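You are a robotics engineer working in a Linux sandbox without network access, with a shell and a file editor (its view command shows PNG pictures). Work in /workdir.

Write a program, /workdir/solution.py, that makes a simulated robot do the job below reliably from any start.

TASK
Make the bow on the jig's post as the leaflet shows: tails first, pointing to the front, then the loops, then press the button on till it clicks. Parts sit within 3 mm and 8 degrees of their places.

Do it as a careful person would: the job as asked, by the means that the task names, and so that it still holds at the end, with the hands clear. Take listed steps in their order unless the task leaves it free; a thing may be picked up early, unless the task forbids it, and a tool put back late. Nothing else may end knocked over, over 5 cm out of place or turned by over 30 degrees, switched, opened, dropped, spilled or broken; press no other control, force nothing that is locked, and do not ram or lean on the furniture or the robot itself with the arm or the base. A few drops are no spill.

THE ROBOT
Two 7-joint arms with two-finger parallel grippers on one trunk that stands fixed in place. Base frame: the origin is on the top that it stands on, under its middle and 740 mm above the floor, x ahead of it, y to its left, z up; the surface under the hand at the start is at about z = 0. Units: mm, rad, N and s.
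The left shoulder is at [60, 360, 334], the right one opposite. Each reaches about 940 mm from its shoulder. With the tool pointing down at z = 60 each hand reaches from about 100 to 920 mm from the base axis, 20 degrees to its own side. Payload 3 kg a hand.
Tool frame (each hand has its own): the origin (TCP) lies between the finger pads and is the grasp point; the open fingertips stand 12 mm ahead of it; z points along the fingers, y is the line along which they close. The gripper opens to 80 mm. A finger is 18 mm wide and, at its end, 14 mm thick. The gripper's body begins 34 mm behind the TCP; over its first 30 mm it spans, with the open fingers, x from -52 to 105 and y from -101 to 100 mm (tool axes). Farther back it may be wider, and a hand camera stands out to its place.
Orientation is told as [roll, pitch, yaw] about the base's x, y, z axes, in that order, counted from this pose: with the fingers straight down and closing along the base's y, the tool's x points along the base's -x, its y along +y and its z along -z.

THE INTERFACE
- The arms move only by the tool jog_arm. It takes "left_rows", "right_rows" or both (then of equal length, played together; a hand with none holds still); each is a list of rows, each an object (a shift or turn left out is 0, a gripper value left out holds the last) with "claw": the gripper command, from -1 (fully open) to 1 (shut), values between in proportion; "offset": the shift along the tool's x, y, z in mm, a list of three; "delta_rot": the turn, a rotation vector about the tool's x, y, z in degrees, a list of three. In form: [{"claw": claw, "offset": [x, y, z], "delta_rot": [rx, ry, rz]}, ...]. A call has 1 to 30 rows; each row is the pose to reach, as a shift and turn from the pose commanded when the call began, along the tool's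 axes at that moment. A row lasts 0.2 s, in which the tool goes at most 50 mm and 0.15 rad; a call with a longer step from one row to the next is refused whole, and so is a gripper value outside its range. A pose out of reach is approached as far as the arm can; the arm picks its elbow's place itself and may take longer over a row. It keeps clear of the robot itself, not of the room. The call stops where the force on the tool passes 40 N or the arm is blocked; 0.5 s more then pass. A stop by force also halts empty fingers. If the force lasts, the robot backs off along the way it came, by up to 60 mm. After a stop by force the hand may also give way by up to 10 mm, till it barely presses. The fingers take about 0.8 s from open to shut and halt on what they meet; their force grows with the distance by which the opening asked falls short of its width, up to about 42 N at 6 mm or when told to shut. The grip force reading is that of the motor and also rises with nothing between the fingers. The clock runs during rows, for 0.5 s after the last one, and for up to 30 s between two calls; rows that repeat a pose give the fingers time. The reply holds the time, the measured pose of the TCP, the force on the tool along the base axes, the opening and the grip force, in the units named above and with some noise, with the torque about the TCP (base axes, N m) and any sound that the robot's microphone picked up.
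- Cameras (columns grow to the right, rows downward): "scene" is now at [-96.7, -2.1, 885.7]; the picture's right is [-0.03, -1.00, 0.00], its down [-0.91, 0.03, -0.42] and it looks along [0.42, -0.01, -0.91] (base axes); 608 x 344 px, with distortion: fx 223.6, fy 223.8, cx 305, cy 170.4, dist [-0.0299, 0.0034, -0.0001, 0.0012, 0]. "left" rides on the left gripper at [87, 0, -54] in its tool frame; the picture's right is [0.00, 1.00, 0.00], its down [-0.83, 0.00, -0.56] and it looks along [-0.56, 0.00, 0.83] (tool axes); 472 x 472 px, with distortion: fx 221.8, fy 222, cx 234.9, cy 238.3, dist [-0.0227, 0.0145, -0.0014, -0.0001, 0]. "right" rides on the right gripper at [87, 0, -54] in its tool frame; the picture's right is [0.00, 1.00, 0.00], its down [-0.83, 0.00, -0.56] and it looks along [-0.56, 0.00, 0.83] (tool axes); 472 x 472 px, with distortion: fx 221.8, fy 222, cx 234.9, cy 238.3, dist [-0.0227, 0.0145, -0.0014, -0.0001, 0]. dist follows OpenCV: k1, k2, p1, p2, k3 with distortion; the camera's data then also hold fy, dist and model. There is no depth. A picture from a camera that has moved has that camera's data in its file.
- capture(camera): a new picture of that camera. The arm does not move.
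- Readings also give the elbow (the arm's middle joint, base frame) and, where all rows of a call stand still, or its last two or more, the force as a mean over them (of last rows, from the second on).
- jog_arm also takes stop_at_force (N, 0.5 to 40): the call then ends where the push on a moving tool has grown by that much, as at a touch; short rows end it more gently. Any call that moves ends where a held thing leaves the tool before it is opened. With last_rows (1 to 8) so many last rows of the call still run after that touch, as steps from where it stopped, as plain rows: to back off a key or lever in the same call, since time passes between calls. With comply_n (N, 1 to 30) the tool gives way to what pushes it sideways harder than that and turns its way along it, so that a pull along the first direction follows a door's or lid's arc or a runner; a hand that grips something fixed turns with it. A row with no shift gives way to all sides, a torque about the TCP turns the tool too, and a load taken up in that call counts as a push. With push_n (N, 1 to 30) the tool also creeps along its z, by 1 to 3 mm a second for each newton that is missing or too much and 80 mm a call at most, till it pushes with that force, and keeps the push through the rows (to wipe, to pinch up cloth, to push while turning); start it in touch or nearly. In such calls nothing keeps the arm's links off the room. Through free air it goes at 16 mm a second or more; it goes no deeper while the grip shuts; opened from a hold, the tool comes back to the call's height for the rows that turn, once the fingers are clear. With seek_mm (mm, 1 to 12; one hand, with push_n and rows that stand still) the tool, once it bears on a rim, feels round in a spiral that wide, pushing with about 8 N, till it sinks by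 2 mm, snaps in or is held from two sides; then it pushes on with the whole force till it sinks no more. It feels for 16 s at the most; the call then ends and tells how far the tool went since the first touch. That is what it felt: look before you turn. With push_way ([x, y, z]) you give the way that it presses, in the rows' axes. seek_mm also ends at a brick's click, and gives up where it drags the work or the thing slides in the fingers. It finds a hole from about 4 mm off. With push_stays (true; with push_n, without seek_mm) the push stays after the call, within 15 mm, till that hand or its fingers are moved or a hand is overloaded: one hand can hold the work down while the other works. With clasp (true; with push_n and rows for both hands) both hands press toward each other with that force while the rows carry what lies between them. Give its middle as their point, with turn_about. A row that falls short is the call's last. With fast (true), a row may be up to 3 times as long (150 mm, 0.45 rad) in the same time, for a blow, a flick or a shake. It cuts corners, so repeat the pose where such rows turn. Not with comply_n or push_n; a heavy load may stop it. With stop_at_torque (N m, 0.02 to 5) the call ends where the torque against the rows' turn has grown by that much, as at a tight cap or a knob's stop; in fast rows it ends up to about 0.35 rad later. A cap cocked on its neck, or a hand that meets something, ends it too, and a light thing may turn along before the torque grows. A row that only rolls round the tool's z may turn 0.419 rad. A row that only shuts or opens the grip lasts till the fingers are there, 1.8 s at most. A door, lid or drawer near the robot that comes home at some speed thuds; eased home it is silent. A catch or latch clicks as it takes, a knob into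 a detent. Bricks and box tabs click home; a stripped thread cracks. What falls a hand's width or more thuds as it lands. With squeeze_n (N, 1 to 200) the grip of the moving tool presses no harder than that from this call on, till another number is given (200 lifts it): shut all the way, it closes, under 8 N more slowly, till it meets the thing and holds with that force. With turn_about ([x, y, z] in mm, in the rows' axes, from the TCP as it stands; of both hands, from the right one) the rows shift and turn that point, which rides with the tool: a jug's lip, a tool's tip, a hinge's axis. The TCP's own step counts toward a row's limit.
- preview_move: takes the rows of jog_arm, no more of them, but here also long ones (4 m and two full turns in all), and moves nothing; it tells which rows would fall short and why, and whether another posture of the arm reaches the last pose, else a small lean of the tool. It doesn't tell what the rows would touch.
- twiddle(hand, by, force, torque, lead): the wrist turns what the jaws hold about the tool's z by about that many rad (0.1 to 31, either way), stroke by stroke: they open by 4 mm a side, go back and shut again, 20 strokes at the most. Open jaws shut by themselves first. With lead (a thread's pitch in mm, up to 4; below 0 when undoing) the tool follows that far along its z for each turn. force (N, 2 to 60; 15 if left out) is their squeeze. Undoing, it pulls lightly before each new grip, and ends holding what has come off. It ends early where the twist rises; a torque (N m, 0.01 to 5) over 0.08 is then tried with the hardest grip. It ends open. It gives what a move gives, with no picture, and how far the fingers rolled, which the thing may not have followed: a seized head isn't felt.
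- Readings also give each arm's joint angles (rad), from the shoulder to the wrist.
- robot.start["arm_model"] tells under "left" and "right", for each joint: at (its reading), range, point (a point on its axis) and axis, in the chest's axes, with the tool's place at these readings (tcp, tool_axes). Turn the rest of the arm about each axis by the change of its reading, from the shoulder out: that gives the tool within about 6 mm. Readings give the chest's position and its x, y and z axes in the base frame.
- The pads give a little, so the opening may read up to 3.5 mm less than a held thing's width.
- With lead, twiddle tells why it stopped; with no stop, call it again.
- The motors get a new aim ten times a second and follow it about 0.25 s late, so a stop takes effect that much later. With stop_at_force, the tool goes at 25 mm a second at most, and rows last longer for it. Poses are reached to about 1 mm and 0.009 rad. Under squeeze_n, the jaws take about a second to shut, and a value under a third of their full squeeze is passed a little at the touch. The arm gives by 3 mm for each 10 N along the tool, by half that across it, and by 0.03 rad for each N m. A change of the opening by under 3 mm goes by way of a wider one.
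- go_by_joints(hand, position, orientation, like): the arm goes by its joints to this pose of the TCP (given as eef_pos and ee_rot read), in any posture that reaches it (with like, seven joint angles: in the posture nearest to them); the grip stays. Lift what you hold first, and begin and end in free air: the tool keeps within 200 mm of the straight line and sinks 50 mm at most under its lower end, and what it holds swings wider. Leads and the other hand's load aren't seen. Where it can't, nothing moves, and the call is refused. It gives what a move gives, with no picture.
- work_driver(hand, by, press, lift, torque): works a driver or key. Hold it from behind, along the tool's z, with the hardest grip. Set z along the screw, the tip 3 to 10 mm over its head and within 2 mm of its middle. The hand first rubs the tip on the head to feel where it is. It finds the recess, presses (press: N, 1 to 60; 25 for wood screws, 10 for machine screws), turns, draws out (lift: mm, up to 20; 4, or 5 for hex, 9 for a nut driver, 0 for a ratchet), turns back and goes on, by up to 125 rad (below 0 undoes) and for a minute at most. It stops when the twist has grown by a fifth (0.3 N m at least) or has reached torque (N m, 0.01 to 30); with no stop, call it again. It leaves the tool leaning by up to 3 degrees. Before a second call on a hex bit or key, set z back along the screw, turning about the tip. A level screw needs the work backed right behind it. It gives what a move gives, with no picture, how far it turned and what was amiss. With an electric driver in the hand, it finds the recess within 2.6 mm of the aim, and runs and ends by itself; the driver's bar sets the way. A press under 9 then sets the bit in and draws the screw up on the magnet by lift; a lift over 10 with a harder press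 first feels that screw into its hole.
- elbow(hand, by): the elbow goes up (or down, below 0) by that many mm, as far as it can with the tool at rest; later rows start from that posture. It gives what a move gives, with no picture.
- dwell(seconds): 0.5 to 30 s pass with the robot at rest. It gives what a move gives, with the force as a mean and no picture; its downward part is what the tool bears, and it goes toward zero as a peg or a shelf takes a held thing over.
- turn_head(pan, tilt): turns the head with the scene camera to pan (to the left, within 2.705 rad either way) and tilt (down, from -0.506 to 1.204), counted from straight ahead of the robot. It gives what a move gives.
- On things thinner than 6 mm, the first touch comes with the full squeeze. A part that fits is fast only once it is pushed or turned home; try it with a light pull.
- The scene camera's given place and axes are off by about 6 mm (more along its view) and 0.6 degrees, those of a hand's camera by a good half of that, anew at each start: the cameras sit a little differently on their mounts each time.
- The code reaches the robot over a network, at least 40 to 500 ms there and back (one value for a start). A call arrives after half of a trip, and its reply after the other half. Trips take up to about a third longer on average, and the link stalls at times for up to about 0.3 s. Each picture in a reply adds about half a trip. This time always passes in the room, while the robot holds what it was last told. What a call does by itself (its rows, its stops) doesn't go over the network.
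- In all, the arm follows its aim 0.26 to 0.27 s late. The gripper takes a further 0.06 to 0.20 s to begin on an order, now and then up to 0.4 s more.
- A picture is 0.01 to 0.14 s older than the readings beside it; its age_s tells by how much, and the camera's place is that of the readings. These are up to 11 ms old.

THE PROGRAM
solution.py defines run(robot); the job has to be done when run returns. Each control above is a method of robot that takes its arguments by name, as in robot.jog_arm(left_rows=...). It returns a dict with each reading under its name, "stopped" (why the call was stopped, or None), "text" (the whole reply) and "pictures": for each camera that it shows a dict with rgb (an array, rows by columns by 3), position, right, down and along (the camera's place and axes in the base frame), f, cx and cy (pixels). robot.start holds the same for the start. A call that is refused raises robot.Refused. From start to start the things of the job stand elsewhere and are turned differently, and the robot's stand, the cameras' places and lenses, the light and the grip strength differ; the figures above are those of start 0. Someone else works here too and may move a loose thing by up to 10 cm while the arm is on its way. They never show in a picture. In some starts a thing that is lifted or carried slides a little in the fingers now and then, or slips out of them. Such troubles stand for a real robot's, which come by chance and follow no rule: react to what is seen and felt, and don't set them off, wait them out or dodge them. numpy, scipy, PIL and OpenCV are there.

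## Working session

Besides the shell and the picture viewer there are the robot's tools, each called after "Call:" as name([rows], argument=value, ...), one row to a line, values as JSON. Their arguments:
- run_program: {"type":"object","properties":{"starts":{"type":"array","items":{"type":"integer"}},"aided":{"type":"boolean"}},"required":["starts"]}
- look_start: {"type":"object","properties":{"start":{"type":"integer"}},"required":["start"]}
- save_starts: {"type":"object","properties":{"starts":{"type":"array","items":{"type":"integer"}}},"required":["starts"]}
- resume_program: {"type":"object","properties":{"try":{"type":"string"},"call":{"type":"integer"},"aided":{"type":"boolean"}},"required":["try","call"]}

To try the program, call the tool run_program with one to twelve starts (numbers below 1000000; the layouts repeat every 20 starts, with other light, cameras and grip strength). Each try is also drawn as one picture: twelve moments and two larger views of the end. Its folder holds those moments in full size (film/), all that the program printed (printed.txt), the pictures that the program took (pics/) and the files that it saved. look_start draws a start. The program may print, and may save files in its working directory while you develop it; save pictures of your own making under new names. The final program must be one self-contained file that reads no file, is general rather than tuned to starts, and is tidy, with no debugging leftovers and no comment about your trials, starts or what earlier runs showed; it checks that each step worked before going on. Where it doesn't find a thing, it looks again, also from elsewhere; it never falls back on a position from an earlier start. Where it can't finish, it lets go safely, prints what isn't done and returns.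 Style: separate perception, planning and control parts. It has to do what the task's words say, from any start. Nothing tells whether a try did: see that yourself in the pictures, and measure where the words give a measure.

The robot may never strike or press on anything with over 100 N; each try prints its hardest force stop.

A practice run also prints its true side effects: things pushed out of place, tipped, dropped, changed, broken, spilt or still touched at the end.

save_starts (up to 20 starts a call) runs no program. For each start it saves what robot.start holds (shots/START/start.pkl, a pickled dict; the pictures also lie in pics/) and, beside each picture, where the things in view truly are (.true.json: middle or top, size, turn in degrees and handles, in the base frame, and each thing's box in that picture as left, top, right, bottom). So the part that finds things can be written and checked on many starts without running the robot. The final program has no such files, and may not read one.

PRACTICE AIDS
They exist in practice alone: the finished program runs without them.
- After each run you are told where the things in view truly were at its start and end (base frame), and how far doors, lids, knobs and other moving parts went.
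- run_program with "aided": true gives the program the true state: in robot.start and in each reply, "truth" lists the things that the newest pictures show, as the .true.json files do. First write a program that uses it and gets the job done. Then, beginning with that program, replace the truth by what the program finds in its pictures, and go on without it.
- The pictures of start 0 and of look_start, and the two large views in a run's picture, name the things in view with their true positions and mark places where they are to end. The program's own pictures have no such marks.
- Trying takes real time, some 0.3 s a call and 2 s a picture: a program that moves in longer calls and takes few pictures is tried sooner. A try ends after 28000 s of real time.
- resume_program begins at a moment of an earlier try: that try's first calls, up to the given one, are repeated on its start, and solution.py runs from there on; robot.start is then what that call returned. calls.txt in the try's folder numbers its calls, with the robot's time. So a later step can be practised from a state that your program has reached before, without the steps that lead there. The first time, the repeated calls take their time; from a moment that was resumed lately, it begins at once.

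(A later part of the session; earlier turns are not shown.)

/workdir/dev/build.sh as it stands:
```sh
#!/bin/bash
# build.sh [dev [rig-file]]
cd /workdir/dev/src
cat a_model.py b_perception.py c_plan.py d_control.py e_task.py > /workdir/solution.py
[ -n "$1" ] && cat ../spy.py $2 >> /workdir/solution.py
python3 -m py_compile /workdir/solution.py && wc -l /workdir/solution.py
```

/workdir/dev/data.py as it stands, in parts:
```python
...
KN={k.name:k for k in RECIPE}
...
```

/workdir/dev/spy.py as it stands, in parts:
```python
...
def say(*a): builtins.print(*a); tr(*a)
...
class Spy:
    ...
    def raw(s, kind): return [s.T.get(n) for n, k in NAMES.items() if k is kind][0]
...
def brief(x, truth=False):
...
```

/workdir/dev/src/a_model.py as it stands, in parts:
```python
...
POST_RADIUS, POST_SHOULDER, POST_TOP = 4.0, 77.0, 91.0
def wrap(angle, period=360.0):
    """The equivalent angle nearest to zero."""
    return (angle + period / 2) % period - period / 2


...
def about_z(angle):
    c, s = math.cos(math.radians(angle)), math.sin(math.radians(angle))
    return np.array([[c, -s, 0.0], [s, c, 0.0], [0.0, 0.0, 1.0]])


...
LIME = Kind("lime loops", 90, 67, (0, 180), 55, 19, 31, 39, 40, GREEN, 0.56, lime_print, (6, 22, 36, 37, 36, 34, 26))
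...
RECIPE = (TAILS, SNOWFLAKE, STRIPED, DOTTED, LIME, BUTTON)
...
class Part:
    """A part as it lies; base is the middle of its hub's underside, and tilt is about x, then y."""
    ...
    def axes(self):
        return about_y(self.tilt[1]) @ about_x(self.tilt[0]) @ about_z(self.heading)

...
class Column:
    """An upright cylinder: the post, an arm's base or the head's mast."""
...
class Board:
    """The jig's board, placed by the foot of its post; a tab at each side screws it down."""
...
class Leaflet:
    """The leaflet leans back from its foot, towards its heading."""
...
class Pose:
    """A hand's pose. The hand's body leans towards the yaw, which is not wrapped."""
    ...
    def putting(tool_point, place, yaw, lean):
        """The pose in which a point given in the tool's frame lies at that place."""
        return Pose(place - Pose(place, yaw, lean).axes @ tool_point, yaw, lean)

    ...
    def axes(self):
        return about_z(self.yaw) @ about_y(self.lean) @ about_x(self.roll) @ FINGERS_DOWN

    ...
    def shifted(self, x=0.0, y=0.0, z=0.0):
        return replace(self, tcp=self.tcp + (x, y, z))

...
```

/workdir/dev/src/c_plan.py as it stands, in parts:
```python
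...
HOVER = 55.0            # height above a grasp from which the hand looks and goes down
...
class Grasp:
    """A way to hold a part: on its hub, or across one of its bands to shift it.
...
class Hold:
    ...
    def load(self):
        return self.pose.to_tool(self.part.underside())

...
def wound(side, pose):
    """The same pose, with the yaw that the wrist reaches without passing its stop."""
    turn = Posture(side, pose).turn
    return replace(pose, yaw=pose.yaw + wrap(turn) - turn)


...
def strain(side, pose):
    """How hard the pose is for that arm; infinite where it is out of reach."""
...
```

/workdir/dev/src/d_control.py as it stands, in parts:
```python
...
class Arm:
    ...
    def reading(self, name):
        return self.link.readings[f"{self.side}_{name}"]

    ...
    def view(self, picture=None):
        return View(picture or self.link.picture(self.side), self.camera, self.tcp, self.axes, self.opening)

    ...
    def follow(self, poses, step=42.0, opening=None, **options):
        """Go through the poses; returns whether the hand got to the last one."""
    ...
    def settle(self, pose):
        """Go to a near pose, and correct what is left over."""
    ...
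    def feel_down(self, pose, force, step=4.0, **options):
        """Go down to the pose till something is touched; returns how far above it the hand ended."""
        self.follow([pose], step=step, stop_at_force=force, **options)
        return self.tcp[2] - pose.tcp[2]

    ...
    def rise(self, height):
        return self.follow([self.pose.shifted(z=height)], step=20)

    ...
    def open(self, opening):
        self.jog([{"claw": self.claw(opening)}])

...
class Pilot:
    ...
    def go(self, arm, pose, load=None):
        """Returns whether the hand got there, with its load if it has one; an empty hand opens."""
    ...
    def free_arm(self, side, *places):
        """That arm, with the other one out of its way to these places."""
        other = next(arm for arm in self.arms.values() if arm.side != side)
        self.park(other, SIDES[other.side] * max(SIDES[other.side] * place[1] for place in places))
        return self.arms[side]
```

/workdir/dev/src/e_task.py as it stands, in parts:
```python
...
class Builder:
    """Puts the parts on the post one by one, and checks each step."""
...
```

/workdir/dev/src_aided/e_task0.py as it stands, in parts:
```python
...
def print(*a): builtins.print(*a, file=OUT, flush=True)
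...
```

```bash
cd /workdir; cat dev/spy.py dev/rig_drop.py dev/data.py dev/lay.py dev/mc.py dev/hist.py dev/sub.py; ls runs | tail -30
```

```text
# ---------------------------------------------------------------- DEV ONLY
import pickle, time, builtins, functools, traceback
LOG = []
OUT = open('trace.txt', 'w')
def tr(*a): builtins.print('  ' * DEPTH[0], *a, file=OUT, flush=True, sep=' ')
def say(*a): builtins.print(*a); tr(*a)
DEPTH = [0]; STACK = []; SPY = [None]; NOTES = []
NAMES = {"banded ribbon tails": TAILS, "snowflake ribbon loops": SNOWFLAKE, "red striped ribbon loops": STRIPED,
         "dotted ribbon loops": DOTTED, "small lime ribbon loops": LIME, "red bow button": BUTTON}
np.set_printoptions(precision=1, suppress=True, linewidth=200)
class Spy:
    def __init__(s, robot):
        s.r = robot; s.start = robot.start; s.Refused = robot.Refused; s.T = {}; s.last = robot.start; s.n = 0; s.note(robot.start); s.world = None
        for c, p in robot.start.get('pictures', {}).items(): LOG.append(dict(tag='start', cam=c, pic=p, read={k: v for k, v in s.last.items() if k not in ('pictures',)}, truth=dict(s.T)))
    def note(s, r):
        for t in r.get('truth', []): s.T[t['name']] = t
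    def __getattr__(s, name):
        def f(**k):
            s.n += 1
            r = getattr(s.r, name)(**k); s.note(r)
            if 'left_eef_pos' in r: s.last = r
            if name == 'capture':
                tr(f'pic {len(LOG)} {k["camera"]} call {s.n}')
                LOG.append(dict(tag=' '.join(STACK[-3:]), cam=k['camera'], pic=r['pictures'][k['camera']], read={k: v for k, v in s.last.items() if k not in ('pictures', 'arm_model')}, truth={t['name']: t for t in r.get('truth', [])}, seen=dict(s.T), world=plain_world(), cam_state=cam_state()))
            if name == 'preview_move' and 'every row' not in r['text']: tr('preview:', r['text'].replace('\n', ' ').split('(row')[-1][:120])
            if name != 'preview_move' and r.get('stopped') and 'as much as was asked' not in r['stopped']:
                tr('STOP', s.n, r['stopped'][:150]); NOTES.append('slip' if 'left the tool' in r['stopped'] else 'STOP')
            if 'heard' in r['text']: tr([l for l in r['text'].splitlines() if 'heard' in l])
            if 'seek_mm' in k: tr('SEEK', r['text'][:300].replace('\n', ' ')); NOTES.append('seek')
            if name in ('elbow', 'go_by_joints'): tr(name, k['hand'], r[k['hand'] + '_joint angles']); NOTES.extend(['untwist'] * (name != 'elbow'))
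            return r
        return f
    def raw(s, kind): return [s.T.get(n) for n, k in NAMES.items() if k is kind][0]
    def part(s, kind):
        t = s.raw(kind)
        if t is None: return None
        h = t['yaw'] + (90 if kind is TAILS else 0)
        p = at_height(t['centre'], t['centre'][2] - t['size'][2] / 2) + (about_z(h) @ (56, 0, 0) if kind is TAILS else 0)
        if p[2] < 3: p[2] = 0
        return Part(kind, p, h)
BUILDER = [None]
_init = Builder.__init__
def _keep(self, robot): _init(self, robot); BUILDER[0] = self
Builder.__init__ = _keep
def plain_world():
    w = BUILDER[0].world; P = lambda d: {k.name: (p.base, p.heading, tuple(p.tilt)) for k, p in d.items()}
    return dict(board=w.board and (w.board.centre, w.board.heading), leaflet=w.leaflet and (w.leaflet.foot, w.leaflet.heading), loose=P(w.loose), stacked=P(w.stacked))
def cam_state(): return {s: (a.camera.mount, a.camera.wood) for s, a in BUILDER[0].arms.items()}
def brief(x, truth=False):
    if isinstance(x, Part):
        s = f'{x.kind.name[:4]}{x.base} h{x.heading:.0f}' + (f' t{np.array(x.tilt)}' if any(x.tilt) else '')
        t = SPY[0].part(x.kind) if truth else None
        if t: s += f' ERR{np.r_[x.base - t.base, wrap(x.heading - t.heading, x.kind.period) * bool(x.kind.bands)]} tilt{SPY[0].raw(x.kind)["tilt"]}'
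        return s
    if isinstance(x, Kind): return x.name[:4]
    if isinstance(x, Plan): return f'Plan({x.side} {x.grasp.twist}/{x.grasp.lean} w{x.grasp.width} {"post" if x.onto_post else "SHIFT"} {brief(x.goal)} c{x.cost:.0f})'
    if isinstance(x, Pose): return f'Pose{np.round([*x.tcp, x.yaw, x.lean, x.roll])}'
    if isinstance(x, Arm): return x.side
    if isinstance(x, Board): return f'Board{x.centre} {x.heading:.1f}'
    if isinstance(x, Leaflet): return f'Leaflet{x.foot} {x.heading:.1f}'
    if isinstance(x, dict): return '{' + ', '.join(brief(v, truth) for v in x.values()) + '}'
    if isinstance(x, (float, np.floating)): return f'{x:.1f}'
    if isinstance(x, np.ndarray): return str(x) if x.size < 7 else '..'
    if isinstance(x, (list, tuple)): return '[' + ' '.join(brief(v, truth) for v in x[:6]) + ']' if x and isinstance(x[0], (Kind, Part)) else '..'
    if isinstance(x, (str, bool, int, np.bool_)) or x is None: return str(x)
    return '.'
def traced(f, enter=True, only_false=False):
    @functools.wraps(f)
    def g(*a, **k):
        head = f.__name__ + '(' + ' '.join(b for b in map(brief, a) if b.strip('.')) + ')'
        if enter: tr('>', head, f'call {SPY[0].n}')
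        DEPTH[0] += enter; STACK.append(f.__name__ + ''.join(':' + brief(v)[:4] for v in a if isinstance(v, (Kind, Part)))); t = time.process_time()
        try: r = f(*a, **k)
        finally: DEPTH[0] -= enter; STACK.pop()
        dt = time.process_time() - t
        if not (only_false and r) and (r is not None or not enter): tr('<' if enter else '=', f.__name__ if enter else head, '->', brief(r, True), f'cpu {dt:.0f}' if dt > 3 else '')
        if f.__name__ in ('recover', 'find_again', 'put_back', 'slide'): NOTES.append(f.__name__)
        if f.__name__ in ('go', 'lower_to', 'take', 'thread') and not r:
            NOTES.append('!' + f.__name__)
            if f.__name__ == 'go': tr('   at', brief(a[1].pose), a[1].reading('joint angles'))
        return r
    return g
for cls in (Scout, Builder):
    for n, f in list(vars(cls).items()):
        if callable(f) and not n.startswith('_') and n not in ('scene_views', 'views_of', 'faults', 'view_from', 'build', 'carry_out', 'let_go'): setattr(cls, n, traced(f))
Pilot.go = traced(Pilot.go, False, True)
_fd = traced(Arm.feel_down, False)
def _feel(self, *a, **k):
    r = _fd(self, *a, **k)
    if r > 5 and 'press_home' not in STACK: tr('   force', self.reading('wrist_force'), 'off', self.tcp - a[0].tcp, self.reading('joint angles'), str(self.link.readings['stopped'])[:60])
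    return r
Arm.feel_down = _feel
for n in ('find_board', 'fit_board', 'fit_post', 'find_leaflet', 'find_parts', 'measure_part', 'find_mount', 'find_resting'):
    if n in globals(): globals()[n] = traced(globals()[n], False)
_run = run
def run(robot):
    spy = SPY[0] = Spy(robot)
    if 'rig' in globals(): rig(spy)
    try: _run(spy)
    except Exception: say(traceback.format_exc()[-700:])
    finally:
        if spy.T: say('true turns', [int(wrap(spy.part(k).heading - k.heading, k.period)) for k in RECIPE[:5] if spy.part(k)], 'calls', spy.n, ' '.join(NOTES))
        else: say('calls', spy.n, ' '.join(NOTES))
        pickle.dump(LOG, open('log.pkl', 'wb'))

def rig(spy):
    """DEV: let each part fall once, somewhere on its way to the post."""
    import random
    rng = random.Random(int(abs(spy.start['left_eef_pos'][0]) * 10) + RIG_SEED); dropped = []; state = {}
    carry, jog = Builder.carry, Arm.jog
    def rigged_carry(self, arm, plan):
        k = plan.part.kind
        if plan.onto_post and dropped.count(k) < RIG_TIMES.get(k.name[:3], 0):
            dropped.append(k); state['n'] = 0; state['kind'] = k
        try: return carry(self, arm, plan)
        finally: state.clear()
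    def rigged_jog(self, rows, **o):
        if state:
            state['n'] += 1
            if state['n'] == 2:
                i = int(rng.uniform(*RIG_SHARE) * (len(rows) - 3)); rows = [dict(r) for r in rows[:i + 4]]
                rows[i]['claw'] = -0.1; jog(self, rows, **o); jog(self, [{'claw': 1.0}]); state.clear()
                return 'dropped'
        return jog(self, rows, **o)
    Builder.carry, Arm.jog = rigged_carry, rigged_jog
import pickle, glob, sys, re, time, json
SRC='/workdir/dev/src/'
for f in ('a_model.py','b_perception.py','c_plan.py'):
    try: exec(compile(open(SRC+f).read(),f,'exec'))
    except FileNotFoundError: pass
NAMES = {"banded ribbon tails": TAILS, "snowflake ribbon loops": SNOWFLAKE, "red striped ribbon loops": STRIPED,
         "dotted ribbon loops": DOTTED, "small lime ribbon loops": LIME, "red bow button": BUTTON}
def logs(pat='02[01]_*'):
    for f in sorted(glob.glob(f'/workdir/runs/{pat}/log.pkl')):
        L=pickle.load(open(f,'rb'))
        if len(L)>6: yield f.split('/')[-2],L
def truth(e,kind):
    T=e['truth']; t=[T.get(n) for n,k in NAMES.items() if k is kind][0]
    if t is None: return None
    h=t['yaw']+(90 if kind is TAILS else 0)
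    p=at_height(t['centre'],t['centre'][2]-t['size'][2]/2)+(about_z(h)@(56,0,0) if kind is TAILS else 0)
    if p[2]<3: p[2]=0
    return Part(kind,p,h)
def tilt(e,kind): return [e['truth'].get(n) for n,k in NAMES.items() if k is kind][0]['tilt']
def kind_of(e): return next((k for k in RECIPE if e['tag'].endswith(k.name)),None)
def pose_of(e):
    c=e['cam'];R=e['read']; _,lean,yaw=np.degrees(R[c+'_ee_rot']); return Pose(np.array(R[c+'_eef_pos']),yaw,lean)
def sheet(ims,cols,out='/tmp/a.png'):
    h=max(i.shape[0] for i in ims);w=max(i.shape[1] for i in ims)
    W=np.zeros((h*((len(ims)+cols-1)//cols),w*cols,3),np.uint8)
    for k,i in enumerate(ims):
        if i.ndim==2: i=np.dstack([i]*3)
        W[(k//cols)*h:(k//cols)*h+i.shape[0],(k%cols)*w:(k%cols)*w+i.shape[1]]=i
    cv2.imwrite(out,W[...,::-1])
np.set_printoptions(precision=2,suppress=True,linewidth=200)
def tool_of(e): return Rotation.from_euler('xyz',e['read'][e['cam']+'_ee_rot']).as_matrix()@FINGERS_DOWN

def view_of(e,cam):
    c=e['cam']
    if c=='scene': return View(e['pic'],cam)
    return View(e['pic'],cam,np.array(e['read'][c+'_eef_pos'],float),tool_of(e),e['read'][c+'_grip_width'])
def draw(im,uv,col=(0,255,255),sc=1,off=(0,0)):
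    for p in uv.reshape(-1,2):
        if np.all(np.abs(p)<1900): cv2.circle(im,tuple(np.round(((p-off+.5)*sc-.5)*16).astype(int)),12,col,-1,cv2.LINE_AA,4)
import os
CAMS=pickle.load(open('/workdir/dev/cams.pkl','rb')) if os.path.exists('/workdir/dev/cams.pkl') else {}
def cam_of(name,L,c):
    if (name,c) not in CAMS:
        cam=Camera(CAMERA_MOUNT); vs=[view_of(e,cam) for e in L if e['cam']==c and e['tag'] in('start','survey')][:2]
        CAMS[name,c]=(find_mount(vs) if c!='scene' else None,find_wood(vs[-1])); pickle.dump(CAMS,open('/workdir/dev/cams.pkl','wb'))
    return Camera(*CAMS[name,c])
def vw(name,L,e): return view_of(e,cam_of(name,L,e['cam']))
def rgb8(v,g=1): return np.clip((v.rgb-4)*g,0,255).astype(np.uint8)
def inkpic(m): return np.clip(m@np.array([[255,0,0],[0,220,0],[255,255,255],[60,90,255]]),0,255).astype(np.uint8)
def world_of(L):
    T=L[-1]['seen']; w=World(); p=at_height(T['green bow back']['centre'],0); w.board=Board(p,0); w.post=Column(p,POST_RADIUS,POST_TOP)
    t=[e for e in L if e['tag']=='survey'][-1]['seen']['bow leaflet']; w.leaflet=Leaflet(at_height(t['centre'],0)-about_z(t['yaw']+90)@(96,0,0),t['yaw']+90); return w
def err(p,t): return np.r_[p.base-t.base,wrap(p.heading-t.heading,p.kind.period)*bool(p.kind.bands)]
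def staged(name,L):
    """yield (entry, world as known before it)"""
    w=world_of(L); rng=np.random.default_rng(0)
    for e in L:
        if e['tag']=='survey':
            for k in RECIPE:
                p=truth(e,k)
                if p: w.loose[k]=replace(p,base=p.base+(*rng.normal(0,2,2),0),heading=p.heading+rng.normal())
    for e in L[:50]:
        k=kind_of(e)
        if k is None: continue
        yield e,w
        if e['tag'].startswith('seated'): w.stacked[k]=truth(e,k); del w.loose[k]
        if e['tag'].startswith(('hover','lost','put')):
            for k in w.loose:
                p=truth(e,k)
                if p and (np.linalg.norm(p.base-w.loose[k].base)>10 or abs(err(p,w.loose[k])[3])>5): w.loose[k]=p
KN={k.name:k for k in RECIPE}
def eview(e): return view_of(e,Camera(*e['cam_state'][e['cam']]))
def eworld(e):
    d=e['world']; w=World(); w.board=Board(*d['board']); w.post=Column(w.board.centre,POST_RADIUS,POST_TOP); w.leaflet=Leaflet(*d['leaflet'])
    w.loose={KN[n]:Part(KN[n],*v) for n,v in d['loose'].items()}; w.stacked={KN[n]:Part(KN[n],*v) for n,v in d['stacked'].items()}; return w
def inspections(pat):
    for name,L in logs(pat):
        i=0
        while i<len(L)-1:
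            e=L[i]
            if 'inspect:' in e['tag'] and L[i+1]['tag']==e['tag']:
                k=[k for k in RECIPE if e['tag'].endswith(k.name[:4])][0]; yield name,i,k,L[i:i+2]; i+=2
            else: i+=1
def crop(v,p,r=130,size=250):
    c=v.project(np.array(p,float)); rad=r*v.lens[0,0]/np.linalg.norm(v.position-p); M=np.array([[size/2/rad,0,size/2-c[0]*size/2/rad],[0,size/2/rad,size/2-c[1]*size/2/rad]])
    return cv2.warpAffine(rgb8(v,1.2),M,(size,size),flags=cv2.INTER_CUBIC)
exec(open('/workdir/dev/data.py').read())
def layout(s):
    """true start layout, from the shots and (for hidden parts) the logs"""
    T={}
    for f in sorted(glob.glob('/workdir/runs/02[0-3]_start*/log.pkl')):
        if int(f.split('start')[1].split('/')[0])%20==s:
            L=pickle.load(open(f,'rb'))
            for e in L[:5]: T.update({n:t for n,t in e['truth'].items() if n not in T})
            break
    for c in ['scene','left','right']:
        for t in json.load(open(f'/workdir/shots/{s}/pics/000_{c}.true.json'))['things']: T[t['name']]=t
    return T
if not os.path.exists('/workdir/dev/layouts.pkl'): pickle.dump([layout(s) for s in range(20)],open('/workdir/dev/layouts.pkl','wb'))
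LAY=pickle.load(open('/workdir/dev/layouts.pkl','rb'))
def world_at(s,kind=None,rng=None):
    T=LAY[s]; w=World(); p=at_height(T['green bow back']['centre'],0); n=(lambda sd,k=1: rng.normal(0,sd,k)) if rng else (lambda sd,k=1: np.zeros(k))
    w.post=Column(p,POST_RADIUS,POST_TOP); w.board=Board(p,0)
    t=T['bow leaflet']; w.leaflet=Leaflet(at_height(t['centre'],0)-about_z(t['yaw']+90)@(96,0,0)+(*n(2,2),0),t['yaw']+90+n(.5)[0])
    for nm,k in NAMES.items():
        if kind and RECIPE.index(k)<RECIPE.index(kind): w.stacked[k]=w.seated(k)
        elif nm in T:
            t=T[nm];h=t['yaw']+(90 if k is TAILS else 0)
            w.loose[k]=Part(k,at_height(t['centre'],0)+(about_z(h)@(56,0,0) if k is TAILS else 0)+(*n(1.2,2),0),h+n(.7)[0])
    return w
def short(pl):
    if pl is None: return 'NONE'
    g=pl.grasp; return f"{pl.side[0]} {g.twist}/{g.lean}{'' if g.on_hub else 'B' if g.width else 'PUSH'} {'d%.0f'%(pl.goal.base[2]-pl.part.kind.seat) if pl.onto_post else 'SHIFT'+str(np.round(pl.goal.base-pl.part.base)[:2])+'%.0f'%(pl.goal.heading-pl.part.heading)} c{pl.cost:.0f}"
exec(open('/workdir/dev/lay.py').read())
import collections
seed,N=int(sys.argv[1]),int(sys.argv[2]); C=collections.Counter(); bad=[]; worst=0
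for s in range(seed%2,20,2):
    for k in RECIPE:
        for n in range(N):
            rng=np.random.default_rng([seed//2,s,RECIPE.index(k),n]); w=world_at(s,k,rng); p0=w.loose[k]; P=Planner(w,k)
            for _ in range(50 if n else 0):
                p=Part(k,p0.base+about_z(rng.uniform(0,360))@(rng.uniform(45,100),0,0),p0.heading+rng.normal(0,6))
                if P.is_free(p,6) and base_distance(p.underside())>95: w.loose[k]=p; break
            t=time.time(); pl=next(Planner(w,k).plans(w.loose[k]),None); t=time.time()-t; worst=max(worst,t)
            C['none' if pl is None else 'direct' if pl.onto_post and pl.cost<=HARD_COST else 'dear' if pl.onto_post else 'hub' if pl.grasp.on_hub else 'band' if pl.grasp.width else 'push']+=1
            if pl is None: print('NONE',seed//2,s,k.name[:4],n,np.round(w.loose[k].base),round(w.loose[k].heading),'base %.0f'%base_distance(w.loose[k].base),'t%.0f'%t,flush=True)
print(dict(C),'worst %.0f s'%worst)
exec(open('/workdir/dev/data.py').read())
L=pickle.load(open(f'/workdir/runs/{sys.argv[1]}/log.pkl','rb'))
a,b=(int(sys.argv[2]),int(sys.argv[3])) if len(sys.argv)>2 else (0,999)
for i,e in enumerate(L):
    if a<=i<=b and e['tag']!='start':
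        o=[]
        for k in RECIPE:
            p=truth(e,k)
            if p and p.base[2]>5: o.append(f"{k.name[:3]} {wrap(p.heading-k.heading,k.period):.0f} z{p.base[2]:.0f} t{tilt(e,k)}")
        print(i,e['tag'][-34:],'|',' | '.join(o))
def sub(path, old, new):
    path='/workdir/dev/src/'+path if '/' not in path else path
    s=open(path).read(); assert s.count(old)==1, (path, s.count(old), old); open(path,'w').write(s.replace(old,new))
def between(path, a, b, new):
    path='/workdir/dev/src/'+path if '/' not in path else path
    s=open(path).read(); assert s.count(a)==1,(s.count(a),a); i=s.index(a); j=s.index(b,i+1) if b else len(s); open(path,'w').write(s[:i]+new+s[j:])
021_start43
021_start47
022_start23
022_start35
022_start36
023_start40
023_start41
023_start42
023_start44
023_start45
023_start46
023_start48
023_start49
023_start50
023_start51
023_start52
023_start53
024_start54
024_start57
024_start58
024_start59
024_start63
024_start67
025_start59
025_start63
026_start63
027_start44
027_start45
027_start49
027_start58
```

```bash
cd /workdir; dev/build.sh dev; ls runs/027_start45 runs/027_start45/film; python3 dev/hist.py 027_start45 | tail -22; tail -60 runs/027_start45/trace.txt | cut -c1-200
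```

```text
1901 /workdir/solution.py
runs/027_start45:
calls.txt
film
film.png
log.pkl
pics
printed.txt
solution.py
trace.txt

runs/027_start45/film:
00_0s.png
01_32s.png
02_69s.png
03_95s.png
04_124s.png
05_165s.png
06_225s.png
07_284s.png
08_352s.png
09_451s.png
10_587s.png
11_700s.png
42 add:dott take | tai 1 z19 t1 | sno 1 z31 t1 | str 0 z43 t1 | dot 27 z20 t37
43 dd:dott approach:dott recheck:dott | tai 1 z19 t1 | sno 1 z31 t1 | str 0 z43 t1
44 dd:dott approach:dott recheck:dott | tai 1 z19 t1 | sno 1 z31 t1 | str 0 z43 t1
45 add:dott take | tai 1 z19 t1 | sno 1 z31 t1 | str 0 z43 t1
46 add:dott seat review_hold | tai 1 z19 t1 | sno 1 z31 t1 | str 0 z43 t1 | dot 0 z98 t0
47 add:dott seat on_post:dott | tai 1 z19 t1 | sno 1 z31 t1 | str 0 z43 t1 | dot 0 z55 t1
48 dd:lime approach:lime recheck:lime | tai 1 z19 t1 | sno 1 z31 t1 | str 0 z43 t1 | dot 0 z55 t1
49 add:lime take | tai 1 z19 t1 | sno 1 z31 t1 | str 0 z43 t1 | dot 0 z55 t1
50 :lime find_again:lime inspect:lime | tai 1 z19 t1 | sno 1 z31 t1 | str 0 z43 t1 | dot 0 z55 t1
51 :lime find_again:lime inspect:lime | tai 1 z19 t1 | sno 1 z31 t1 | str 0 z43 t1 | dot 0 z55 t1
52 dd:lime approach:lime recheck:lime | tai 1 z19 t1 | sno 1 z31 t1 | str 0 z43 t1 | dot 0 z55 t1
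53 add:lime take | tai 1 z19 t1 | sno 1 z31 t1 | str 0 z43 t1 | dot 0 z55 t1
54 add:lime seat review_hold | tai 1 z19 t1 | sno 1 z31 t1 | str 0 z43 t1 | dot 0 z55 t1 | lim 0 z100 t1
55 add:lime seat on_post:lime | tai 1 z19 t0 | sno 1 z31 t0 | str 0 z43 t0 | dot 0 z55 t0 | lim -19 z67 t0
56 add:lime align:lime | tai 1 z19 t0 | sno 1 z31 t0 | str 1 z43 t0 | dot 0 z55 t1 | lim -19 z67 t1
57 add:lime align:lime on_post:lime | tai 8 z19 t1 | sno 10 z31 t1 | str 10 z43 t1 | dot 10 z55 t1 | lim 0 z67 t1
58 dd:butt approach:butt recheck:butt | tai 8 z19 t1 | sno 10 z31 t1 | str 10 z43 t1 | dot 10 z55 t1 | lim 0 z67 t1
59 add:butt take | tai 8 z19 t1 | sno 10 z31 t1 | str 10 z43 t1 | dot 10 z55 t1 | lim 0 z67 t1
60 :butt find_again:butt inspect:butt | tai 8 z19 t1 | sno 10 z31 t1 | str 10 z43 t1 | dot 10 z55 t1 | lim 0 z67 t1
61 :butt find_again:butt inspect:butt | tai 8 z19 t1 | sno 10 z31 t1 | str 10 z43 t1 | dot 10 z55 t1 | lim 0 z67 t1
62 dd:butt approach:butt recheck:butt | tai 8 z19 t1 | sno 10 z31 t1 | str 10 z43 t1 | dot 10 z55 t1 | lim 0 z67 t1
63 add:butt take | tai 8 z19 t1 | sno 10 z31 t1 | str 10 z43 t1 | dot 10 z55 t1 | lim 0 z67 t1
       = feel_down(left Pose[ 360.  119.   85. -108.   25.    0.] 4) -> 0.1 
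     < lower_to -> True 
     pic 56 left call 325
     = measure_part(lime[360.  119.7  67. ] h72) -> lime[360.  119.7  67. ] h71 ERR[1.  0.7 0.  0.4] tilt1 
     > on_post(lime left) call 329
       pic 57 left call 330
       = measure_part(lime[360.  119.7  67. ] h90 90.0) -> lime[360.  119.7  67. ] h90 ERR[1.  0.7 0.  0.3] tilt1 
     < on_post -> lime[360.  119.7  67. ] h90 ERR[1.  0.7 0.  0.3] tilt1 
 > add(butt) call 330
   > approach(butt[ 537.4 -265.2    0. ] h0) call 330
     > recheck(right butt[ 537.4 -265.2    0. ] h0) call 334
       pic 58 right call 335
       = find_parts([butt]) -> {butt[ 538.  -265.1    0. ] h0 ERR[ 1.  -0.1  0.   0. ] tilt0} 
     < recheck -> butt[ 538.  -265.1    0. ] h0 ERR[ 1.  -0.1  0.   0. ] tilt0 
   < approach -> Plan(right 0/15 w24 post butt[360.  119.7  79.5] h90 c1) 
   > lower_to(right Pose[ 538. -265.   25.   90.   15.    0.]) call 336
     = feel_down(right Pose[ 538. -265.   25.   90.   15.    0.] 4) -> -1.0 
   < lower_to -> True 
   > take(right Plan(right 0/15 w24 post butt[360.  119.7  79.5] h90 c1)) call 341
     pic 59 right call 343
     = measure_part(butt[ 538.3 -265.1    0. ] h90) -> butt[ 538.3 -265.6    0. ] h90 ERR[ 0.3 -0.6  0.  -0. ] tilt0 
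   < take -> True 
   > carry(right Plan(right 0/15 w24 post butt[360.  119.7  79.5] h90 c1)) call 343
     = go(right Pose[360. 120. 124.  90.  15.  -0.]) -> False 
        at Pose[497. -94. 130.  90.  15.  -0.] [0.668, 0.288, -0.072, 2.246, -0.284, 0.777, -0.75]
   < carry -> False 
   > recover(right butt) call 347
     > find_again(butt [497.3 -94.5 105.9]) call 347
       > inspect(butt [497.3 -94.5   0. ]) call 347
         pic 60 right call 352
         pic 61 right call 357
         = find_resting(butt [497.3 -94.5   0. ]) -> butt[ 532.3 -236.7    0. ] h0 ERR[0.3 0.3 0.  0. ] tilt0 
       < inspect -> butt[ 532.3 -236.7    0. ] h0 ERR[0.3 0.3 0.  0. ] tilt0 
   > approach(butt[ 532.3 -236.7    0. ] h0) call 357
     > recheck(right butt[ 532.3 -236.7    0. ] h0) call 361
       pic 62 right call 362
       = find_parts([butt]) -> {butt[ 532.8 -237.4    0. ] h0 ERR[ 0.8 -0.4  0.   0. ] tilt0} 
     < recheck -> butt[ 532.8 -237.4    0. ] h0 ERR[ 0.8 -0.4  0.   0. ] tilt0 
   < approach -> Plan(right 0/15 w24 post butt[360.  119.7  79.5] h90 c1) 
   > lower_to(right Pose[ 533. -237.   25.   90.   15.    0.]) call 363
     = feel_down(right Pose[ 533. -237.   25.   90.   15.    0.] 4) -> -0.3 
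   < lower_to -> True 
   > take(right Plan(right 0/15 w24 post butt[360.  119.7  79.5] h90 c1)) call 367
     pic 63 right call 369
     = measure_part(butt[ 532.7 -237.4   -0. ] h90) -> butt[ 532.6 -237.4   -0. ] h90 ERR[-0.4 -0.4 -0.  -0. ] tilt0 
   < take -> True 
   > carry(right Plan(right 0/15 w24 post butt[360.  119.7  79.5] h90 c1)) call 369
   < carry -> True 
   > seat(right Plan(right 0/15 w24 post butt[360.  119.7  79.5] h90 c1)) call 372
     > thread(right Pose[360. 120. 104.  90.  15.  -0.] Plan(right 0/15 w24 post butt[360.  119.7  79.5] h90 c1)) call 375
       = feel_down(right Pose[360. 120. 104.  90.  15.  -0.] 3.5 3) -> 1.3 
     < thread -> True 
     > press_home(right) call 376
       ['heard: snap']
       = feel_down(right Pose[359. 120.  97.  90.  15.  -0.] 12 1.5) -> 6.6 
     < press_home -> True 
   < seat -> True 
   > align(butt) call 380
 > withdraw() call 380
 true turns [8, 10, 10, 10, 0] calls 382 !go find_again recover !go find_again recover untwist !go find_again recover !go find_again recover !go find_again recover !go find_again recover
```

Call:
run_program(starts=[63,59], aided=true)

```text
start 63: the program ran to its end; ended at 342 s after 222 calls; force stops 0; side effects: none; picture: runs/028_start63/film.png
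truly, at the start (base frame, mm): banded ribbon tails middle [354.0, 328.0, 6.0], turned -88.0 degrees; snowflake ribbon loops middle [200.0, 334.0, 15.0], turned -109.0 degrees; red striped ribbon loops middle [147.0, -199.0, 15.0], turned -67.0 degrees; dotted ribbon loops middle [280.0, -248.0, 15.0], turned -104.0 degrees; small lime ribbon loops middle [402.0, -194.0, 20.0], turned -81.0 degrees; red bow button middle [373.0, -309.0, 17.0], turned 132.0 degrees; bow leaflet middle [583.0, 96.0, 133.0], turned -89.0 degrees; green bow back middle [310.0, 20.0, 51.0], turned -90.0 degrees
truly, at the end (base frame, mm): banded ribbon tails middle [255.0, 20.0, 25.0], turned -90.0 degrees; snowflake ribbon loops middle [310.0, 20.0, 46.0], turned 121.0 degrees; red striped ribbon loops middle [310.0, 20.0, 58.0], turned -120.0 degrees; dotted ribbon loops middle [310.0, 20.0, 70.0], turned -179.0 degrees; small lime ribbon loops middle [310.0, 20.0, 87.0], turned -89.0 degrees; red bow button middle [310.0, 20.0, 96.0], turned 168.0 degrees; bow leaflet middle [583.0, 96.0, 133.0], turned -89.0 degrees
The bow is made.
true turns [0, 1, 0, 1, 1] calls 222 !go put_back

start 59: the program ran to its end; ended at 281 s after 150 calls; force stops 0; side effects: none; picture: runs/028_start59/film.png
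truly, at the start (base frame, mm): banded ribbon tails middle [549.0, 411.0, 6.0], turned -139.0 degrees; snowflake ribbon loops middle [263.0, 423.0, 15.0], turned -127.0 degrees; red striped ribbon loops middle [163.0, -133.0, 15.0], turned -91.0 degrees; dotted ribbon loops middle [300.0, -212.0, 15.0], turned -124.0 degrees; small lime ribbon loops middle [458.0, -162.0, 20.0], turned -98.0 degrees; red bow button middle [416.0, -272.0, 17.0], turned -79.0 degrees; bow leaflet middle [621.0, -6.0, 133.0], turned -97.0 degrees; green bow back middle [360.0, 120.0, 51.0], turned -90.0 degrees
truly, at the end (base frame, mm): banded ribbon tails middle [304.0, 121.0, 25.0], turned -91.0 degrees; snowflake ribbon loops middle [359.0, 120.0, 46.0], turned 117.0 degrees; red striped ribbon loops middle [359.0, 120.0, 58.0], turned -122.0 degrees; dotted ribbon loops middle [359.0, 120.0, 70.0], turned -180.0 degrees; small lime ribbon loops middle [458.0, -162.0, 20.0], turned -98.0 degrees; red bow button middle [416.0, -272.0, 17.0], turned -79.0 degrees; bow leaflet middle [621.0, -6.0, 133.0], turned -97.0 degrees
Stopped: no hand can take the lime loops.
Not done: the lime loops: not on the post; the button: not on the post.
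true turns [-1, -3, -2, 0, -8] calls 150 slip !go find_again recover
```

```bash
cd /workdir; tail -30 runs/028_start59/trace.txt | cut -c1-200; grep -n -B12 -A14 'put_back' runs/028_start63/trace.txt | cut -c1-220 | head -70
```

```text
   < lower_to -> True 
   > take(right Plan(right 0/25 w22 post dott[359.9 120.1  55. ] h0 c5)) call 124
     pic 25 right call 126
     = measure_part(dott[ 318.2 -128.8   -0. ] h41) -> dott[ 319.  -128.4   -0. ] h41 ERR[ 0.   0.6 -0.  -0.1] tilt1 
   < take -> True 
   > carry(right Plan(right 0/25 w22 post dott[359.9 120.1  55. ] h0 c5)) call 126
   < carry -> True 
   > seat(right Plan(right 0/25 w22 post dott[359.9 120.1  55. ] h0 c5)) call 129
     > review_hold(right) call 129
       pic 26 right call 130
       = measure_part(dott[362.2 119.4 100.5] h1) -> dott[362.2 119.3 100.5] h1 ERR[ 0.2 -0.7 -0.5 -0.1] tilt1 
     > thread(right Pose[360. 120.  72.   0.  25.   0.] Plan(right 0/25 w22 post dott[359.9 120.1  55. ] h0 c5)) call 133
       = feel_down(right Pose[360. 120.  72.   0.  25.   0.] 6 3) -> -0.0 
     < thread -> True 
     > on_post(dott right) call 137
       pic 27 right call 138
       = measure_part(dott[359.9 120.1  55. ] h0 90.0) -> dott[359.9 120.1  55. ] h0 ERR[0.9 0.1 0.  0.4] tilt0 
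     < on_post -> dott[359.9 120.1  55. ] h0 ERR[0.9 0.1 0.  0.4] tilt0 
   < seat -> True 
   > align(dott) call 138
 > add(lime) call 138
   > approach(lime[ 454.4 -161.8    0. ] h83) call 138
     > recheck(left lime[ 454.4 -161.8    0. ] h83) call 142
       pic 28 left call 143
       = find_parts([lime]) -> {lime[ 458.5 -162.2    0. ] h83 ERR[ 0.5 -0.2  0.   0.9] tilt0} 
     < recheck -> lime[ 458.5 -162.2    0. ] h83 ERR[ 0.5 -0.2  0.   0.9] tilt0 
   > approach(lime[ 458.5 -162.2    0. ] h83) call 143
 > withdraw() call 143
   elbow left [-0.211, -0.557, -0.206, 2.592, -0.124, 1.096, 0.108]
 true turns [-1, -3, -2, 0, -8] calls 150 slip !go find_again recover
126-     preview:  6: the arm would meet the robot's body; short by 5.0 mm and 0.0 rad; another posture of the arm reaches the last pose)
127-     preview:  4: the arm would meet the robot's body; short by 7.0 mm and 0.017 rad; another posture of the arm reaches the last pose
128-     preview:  6: the arm would meet the robot's body; short by 19.0 mm and 0.052 rad; another posture of the arm reaches the last pos
129-     elbow right [0.209, -0.937, 1.778, 3.033, 1.063, 0.993, -1.246]
130-     preview:  6: the arm would meet the robot's body; short by 13.0 mm and 0.035 rad; another posture of the arm reaches the last pos
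131-     preview:  13: the arm would meet the robot's body; short by 16.0 mm and 0.035 rad; another posture of the arm reaches the last po
132-     preview:  6: the arm would meet the robot's body; short by 5.0 mm and 0.0 rad; another posture of the arm reaches the last pose)
133-     preview:  10: the arm would meet the robot's body; short by 12.0 mm and 0.07 rad; another posture of the arm reaches the last pos
134-     preview:  6: the arm would meet the robot's body; short by 19.0 mm and 0.052 rad; another posture of the arm reaches the last pos
135-     = go(right Pose[310.  20. 117.  60.  30.   0.]) -> False 
136-        at Pose[ 146. -199.   73.  113.   30.   -0.] [0.209, -0.937, 1.778, 3.033, 1.063, 0.993, -1.246]
137-   < carry -> False 
138:   > put_back(right stri[ 147.2 -198.8    0. ] h113) call 122
139-     > put_down(right stri[ 147.2 -198.8    0. ] h113) call 125
140-       = feel_down(right Pose[ 147. -199.   16.  112.   30.    0.] 4 3) -> 0.9 
141-     < put_down -> True 
142-   > approach(stri[ 147.2 -198.8    0. ] h113) call 129
143-     > recheck(right stri[ 147.2 -198.8    0. ] h113) call 131
144-       pic 20 right call 132
145-       = find_parts([stri]) -> {stri[ 149.1 -200.4    0. ] h112 ERR[ 0.1 -0.4  0.  -0.8] tilt0, dott[ 280.6 -248.1    0. ] h76 ERR[ 0.6 -0.1  0.  -0.1] tilt0} 
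146-     < recheck -> stri[ 149.1 -200.4    0. ] h112 ERR[ 0.1 -0.4  0.  -0.8] tilt0 
147-   < approach -> Plan(right -10/30 w22 post stri[310.3  20.   43. ] h60 c26) 
148-   > lower_to(right Pose[ 149. -200.   17.  102.   30.    0.]) call 133
149-     = feel_down(right Pose[ 149. -200.   17.  102.   30.    0.] 4) -> 1.6 
150-   < lower_to -> True 
151-   > take(right Plan(right -10/30 w22 post stri[310.3  20.   43. ] h60 c26)) call 136
152-     pic 21 right call 138
--
246-   < carry -> True 
247-   > seat(right Plan(right 0/15 w24 post butt[310.3  20.   79.5] h90 c3)) call 212
248-     > thread(right Pose[310.  21. 103.  90.  15.  -0.] Plan(right 0/15 w24 post butt[310.3  20.   79.5] h90 c3)) call 215
249-       = feel_down(right Pose[310.  21. 103.  90.  15.  -0.] 3.5 3) -> 1.1 
250-     < thread -> True 
251-     > press_home(right) call 216
252-       ['heard: snap']
253-       = feel_down(right Pose[310.  20.  97.  90.  15.  -0.] 12 1.5) -> 6.8 
254-     < press_home -> True 
255-   < seat -> True 
256-   > align(butt) call 220
257- > withdraw() call 220
258: true turns [0, 1, 0, 1, 1] calls 222 !go put_back
```

View /workdir/runs/028_start59/film.png

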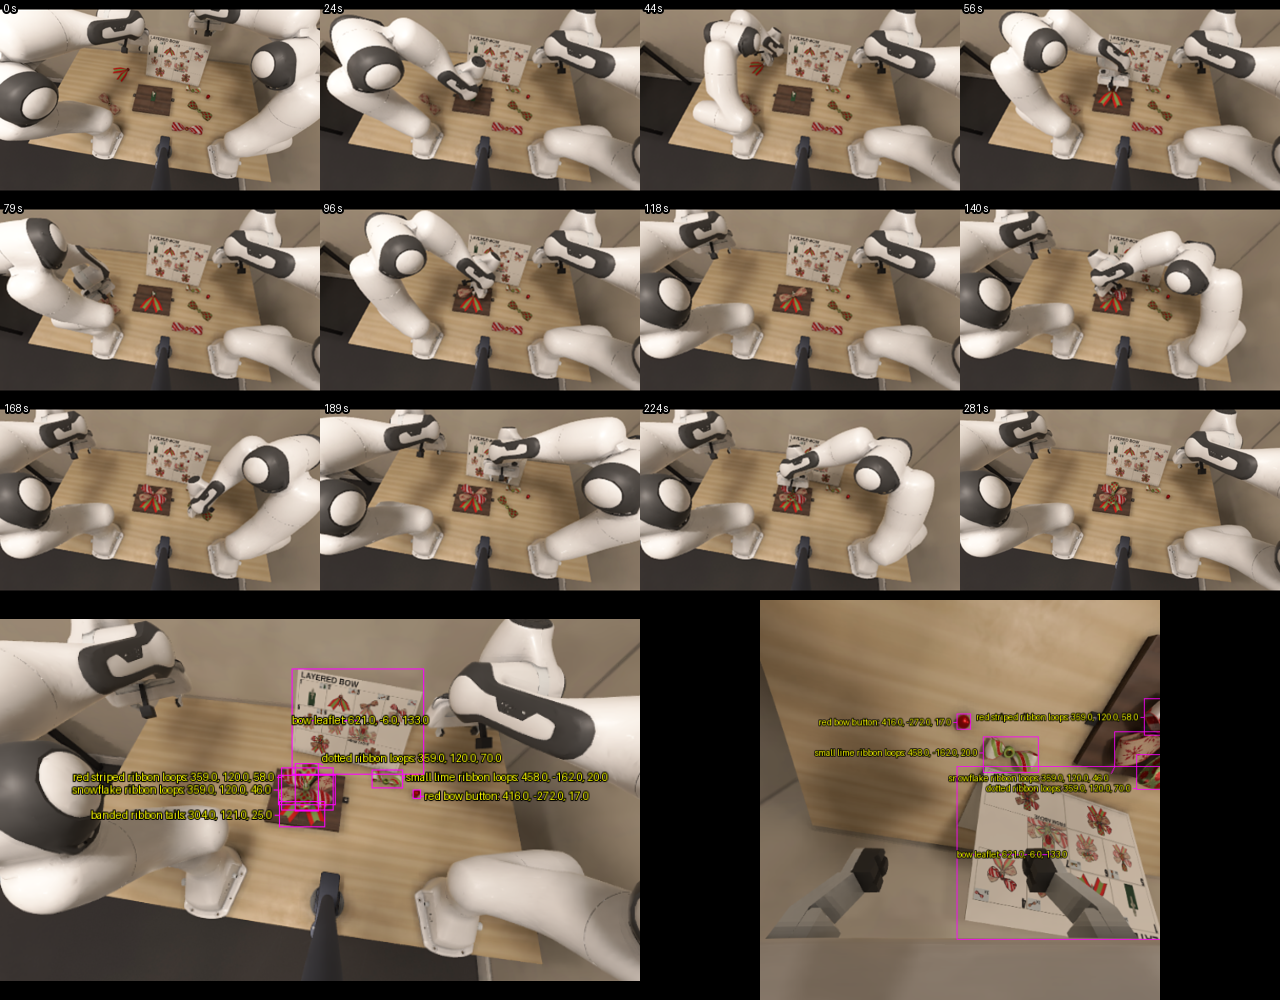

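```bash
cd /workdir; cat > dev/rig_resume.py <<'E'

def restore(builder, run, index=-1):
    """DEV: take the world and cameras from a log entry of an earlier try"""
    e = pickle.load(open(f'/workdir/runs/{run}/log.pkl', 'rb'))[index]; d = e['world']; w = builder.world; KN = {k.name: k for k in RECIPE}
    w.board = Board(*d['board']); w.post = Column(w.board.centre, POST_RADIUS, POST_TOP); w.leaflet = Leaflet(*d['leaflet'])
    w.loose = {KN[n]: Part(KN[n], *v) for n, v in d['loose'].items()}; w.stacked = {KN[n]: Part(KN[n], *v) for n, v in d['stacked'].items()}
    for s, a in builder.arms.items(): a.camera.mount, a.camera.wood = e['cam_state'][s]
E
cat > /tmp/t.py <<'E'
exec(open('/workdir/dev/data.py').read())
L=pickle.load(open('/workdir/runs/028_start59/log.pkl','rb')); import pprint
print(repr(L[-1]['world']), repr(L[-1]['cam_state']))
E
python3 /tmp/t.py; sed -n 138,150p runs/028_start59/calls.txt | cut -c1-160; cat dev/tr.sh dev/pr.sh
```

```text
{'board': (array([359.95, 120.12,   0.  ]), np.float64(0.375)), 'leaflet': (array([522.62,   6.75,   0.  ]), np.float64(-6.6875)), 'loose': {'lime loops': (array([ 454.43, -161.78,    0.  ]), np.float64(82.875), (np.float64(0.0), np.float64(0.0))), 'button': (array([ 415.38, -272.4 ,    0.  ]), np.float64(0.0), (np.float64(0.0), np.float64(0.0)))}, 'stacked': {'tails': (array([359.95, 120.12,  19.  ]), np.float64(0.225), (np.float64(0.0), np.float64(0.0))), 'snowflake loops': (array([359.95, 120.12,  31.  ]), np.float64(-59.8), (np.float64(0.0), np.float64(0.0))), 'striped loops': (array([359.95, 120.12,  43.  ]), np.float64(58.225), (np.float64(0.0), np.float64(0.0))), 'dotted loops': (array([359.95, 120.12,  55.  ]), np.float64(0.375), (np.float64(0.0), np.float64(0.0)))}} {'left': (array([ 77.68,   1.32, -46.85]),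 array([ 0.05, -0.28], dtype=float32)), 'right': (array([ 86.61,   2.24, -59.65]), array([ 0.04, -0.28], dtype=float32))}
138 234.9 s capture
139 243.5 s preview_move
140 248.2 s jog_arm
141 248.6 s preview_move
142 253.6 s jog_arm
143 253.9 s capture
144 270.4 s preview_move
145 275.3 s jog_arm
146 276.4 s elbow
147 276.8 s preview_move
148 278.1 s jog_arm
149 278.4 s preview_move
150 280.9 s jog_arm
#!/bin/bash
# tr.sh run-folder [regex]
grep -E "${2:-^[a-z].*\[|plan|go failed|STOP|MOVED|SLID|park|LOST|DONE|GAVE}" runs/$1/trace.txt | sed -E 's/anchor \[0 0 2\] //; s/ cpu.*//; s/\(1 is at the shoulder\)//; s/; another posture.*//; s/goal \[[^]]*\]//; s/; the commanded.*//; s/stopped in //' | awk '/^[a-z]/{printf "\n%s", substr($0,1,38); next} {gsub(/ +/," "); printf " |%s", substr($0,1,170)}'; echo
sed -E 's/ T \[[^]]*\]//; s/\{\}//; s/ \[[0-9., ]*\]$//; s/\(the readings.*//; s/changed by as much.*//; s/ribbon //; s/\.0([],  ])/\1/g' $1 | cut -c1-${2:-170}
```

```bash
cd /workdir; cat > dev/state.py <<'E'
"""state.py run index -> code that restores the world of that log entry"""
import pickle,sys,numpy as np
e=pickle.load(open(f'/workdir/runs/{sys.argv[1]}/log.pkl','rb'))[int(sys.argv[2])]
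print('\nfrom numpy import array, float32\nSTATE =',repr(dict(world=e['world'],cams=e['cam_state'])))
print('''
def restore(builder):
    d = STATE['world']; w = builder.world; KN = {k.name: k for k in RECIPE}
    w.board = Board(*d['board']); w.post = Column(w.board.centre, POST_RADIUS, POST_TOP); w.leaflet = Leaflet(*d['leaflet'])
    w.loose = {KN[n]: Part(KN[n], *v) for n, v in d['loose'].items()}; w.stacked = {KN[n]: Part(KN[n], *v) for n, v in d['stacked'].items()}
    for s, a in builder.arms.items(): a.camera.mount, a.camera.wood = STATE['cams'][s]
''')
E
rm dev/rig_resume.py
python3 dev/state.py 028_start59 -1 > /tmp/rig.py; cat >> /tmp/rig.py <<'E'
def build(self):
    restore(self); w = self.world; spy = SPY[0]
    part = Part(LIME, np.array([458.5, -162.2, 0]), 83.0)
    for n, (way, lean, push, dist) in enumerate([(90, 25, 2, 50), (45, 15, 1, 30), (0, 25, 3, 30)]):
        grasp = Grasp(90, lean, (0, 0, 12), 0, 0)
        side = 'right'; arm = self.pilot.free_arm(side, part.base)
        grip = Pose.putting(np.array([-9, 0, 12]), part.base + (0, 0, 12), part.heading + 90, lean); grip = wound(side, grip)
        say('grip', brief(grip), strain(side, grip), strain('left', wound('left', grip)))
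        if strain(side, grip) > 100: side = 'left'; arm = self.pilot.free_arm(side, part.base); grip = wound(side, grip)
        if not self.pilot.go(arm, grip.shifted(z=HOVER)): say('no go'); return
        arm.follow([grip.shifted(z=30)], step=10, opening=0); arm.settle(grip.shifted(z=15))
        say('short', arm.feel_down(grip.shifted(z=-4), 2, 2), arm.reading('wrist_force')); arm.view(); say('part', brief(spy.part(LIME)))
        shift = about_z(part.heading + way) @ (dist, 0, 0); start = arm.pose
        ok = arm.follow([start.shifted(*shift)], step=4, push_n=push, push_way=(arm.axes.T @ (0, 0, -1)).tolist())
        say('ok', ok, arm.tcp - start.tcp, shift, self.pilot.link.readings['text'][:200].replace('\n', ' '), arm.reading('wrist_force'))
        arm.view(); arm.rise(HOVER); arm.view(); say('part', brief(spy.part(LIME)), spy.raw(LIME)['tilt']); part = spy.part(LIME); part = replace(part, heading=83 + wrap(part.heading - 83, 180))
Builder.build = build
Builder.withdraw = lambda self: None
E
dev/build.sh dev /tmp/rig.py
```

```text
1929 /workdir/solution.py
```

Call:
resume_program(try="028_start59", call=143, aided=true)

```text
start 59: the program ran to its end; ended at 305 s after 37 calls; force stops 2, the hardest at 40 N; side effects: none; picture: runs/029_start59/film.png
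truly, at the start (base frame, mm): banded ribbon tails middle [549.0, 411.0, 6.0], turned -139.0 degrees; snowflake ribbon loops middle [263.0, 423.0, 15.0], turned -127.0 degrees; red striped ribbon loops middle [163.0, -133.0, 15.0], turned -91.0 degrees; dotted ribbon loops middle [300.0, -212.0, 15.0], turned -124.0 degrees; small lime ribbon loops middle [458.0, -162.0, 20.0], turned -98.0 degrees; red bow button middle [416.0, -272.0, 17.0], turned -79.0 degrees; bow leaflet middle [621.0, -6.0, 133.0], turned -97.0 degrees; green bow back middle [360.0, 120.0, 51.0], turned -90.0 degrees
truly, at the end (base frame, mm): banded ribbon tails middle [304.0, 119.0, 25.0], turned -90.0 degrees; snowflake ribbon loops middle [359.0, 120.0, 46.0], turned 120.0 degrees; red striped ribbon loops middle [360.0, 120.0, 58.0], turned -120.0 degrees; dotted ribbon loops middle [300.0, -212.0, 15.0], turned -124.0 degrees; small lime ribbon loops middle [445.0, -132.0, 20.0], turned -98.0 degrees; red bow button middle [416.0, -272.0, 17.0], turned -79.0 degrees; bow leaflet middle [621.0, -6.0, 133.0], turned -97.0 degrees
grip Pose[ 462. -163.   27.  173.   25.    0.] 31.434371120461176 6.370640221556262
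short 4.1207421998939076 [-0.3, 0.1, 0.6]
part lime[ 457. -162.    0.] h-98
ok True [-49.8   5.3  -3.6] [-49.6   6.1   0. ] time_s: 273.1 left_eef_pos: [430.4, 281.1, 337.8] left_ee_rot: [-0.004, -0.002, -0.215] left_wrist_force: [0.4, 0.4, 0.9] left_ft_torque: [0.0, 0.0, 0.0] left_grip_width: 80.0 left_finger_force: 0.1 l [0.2, 0.2, -0.2]
part lime[ 451. -161.    0.] h-98 0
grip Pose[ 457. -162.   26.  172.   15.    0.] 28.445559051019934 1.9750638318205231
short 4.479518678608493 [0.0, -0.9, -0.3]
part lime[ 451. -160.    0.] h-98
ok False [-10.6  14.    0.6] [-18.1  24.    0. ] time_s: 286.2 left_eef_pos: [430.4, 281.1, 337.8] left_ee_rot: [-0.004, -0.002, -0.215] left_wrist_force: [0.4, 0.3, 0.1] left_ft_torque: [-0.01, -0.02, 0.02] left_grip_width: 80.0 left_finger_force:  [0.1, 0.0, -1.0]
part lime[ 444. -148.    0.] h-97 0
grip Pose[ 447. -148.   27.  173.   25.    0.] 30.99143294659013 8.766397199441885
short 4.1207421998939076 [-0.2, -0.2, 0.4]
part lime[ 444. -148.    0.] h-97
ok False [ 0.9 16.4  1.1] [ 3.7 29.8  0. ] time_s: 301.6 left_eef_pos: [430.4, 281.2, 337.8] left_ee_rot: [-0.004, -0.002, -0.215] left_wrist_force: [0.0, 0.5, -0.5] left_ft_torque: [0.01, 0.02, 0.0] left_grip_width: 80.0 left_finger_force: 0. [-0.8, 0.3, 0.8]
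part lime[ 445. -132.    0.] h-98 0
Not done: the lime loops: not on the post; the button: not on the post.
true turns [0, 0, 0, 56, -8] calls 37 STOP STOP
```

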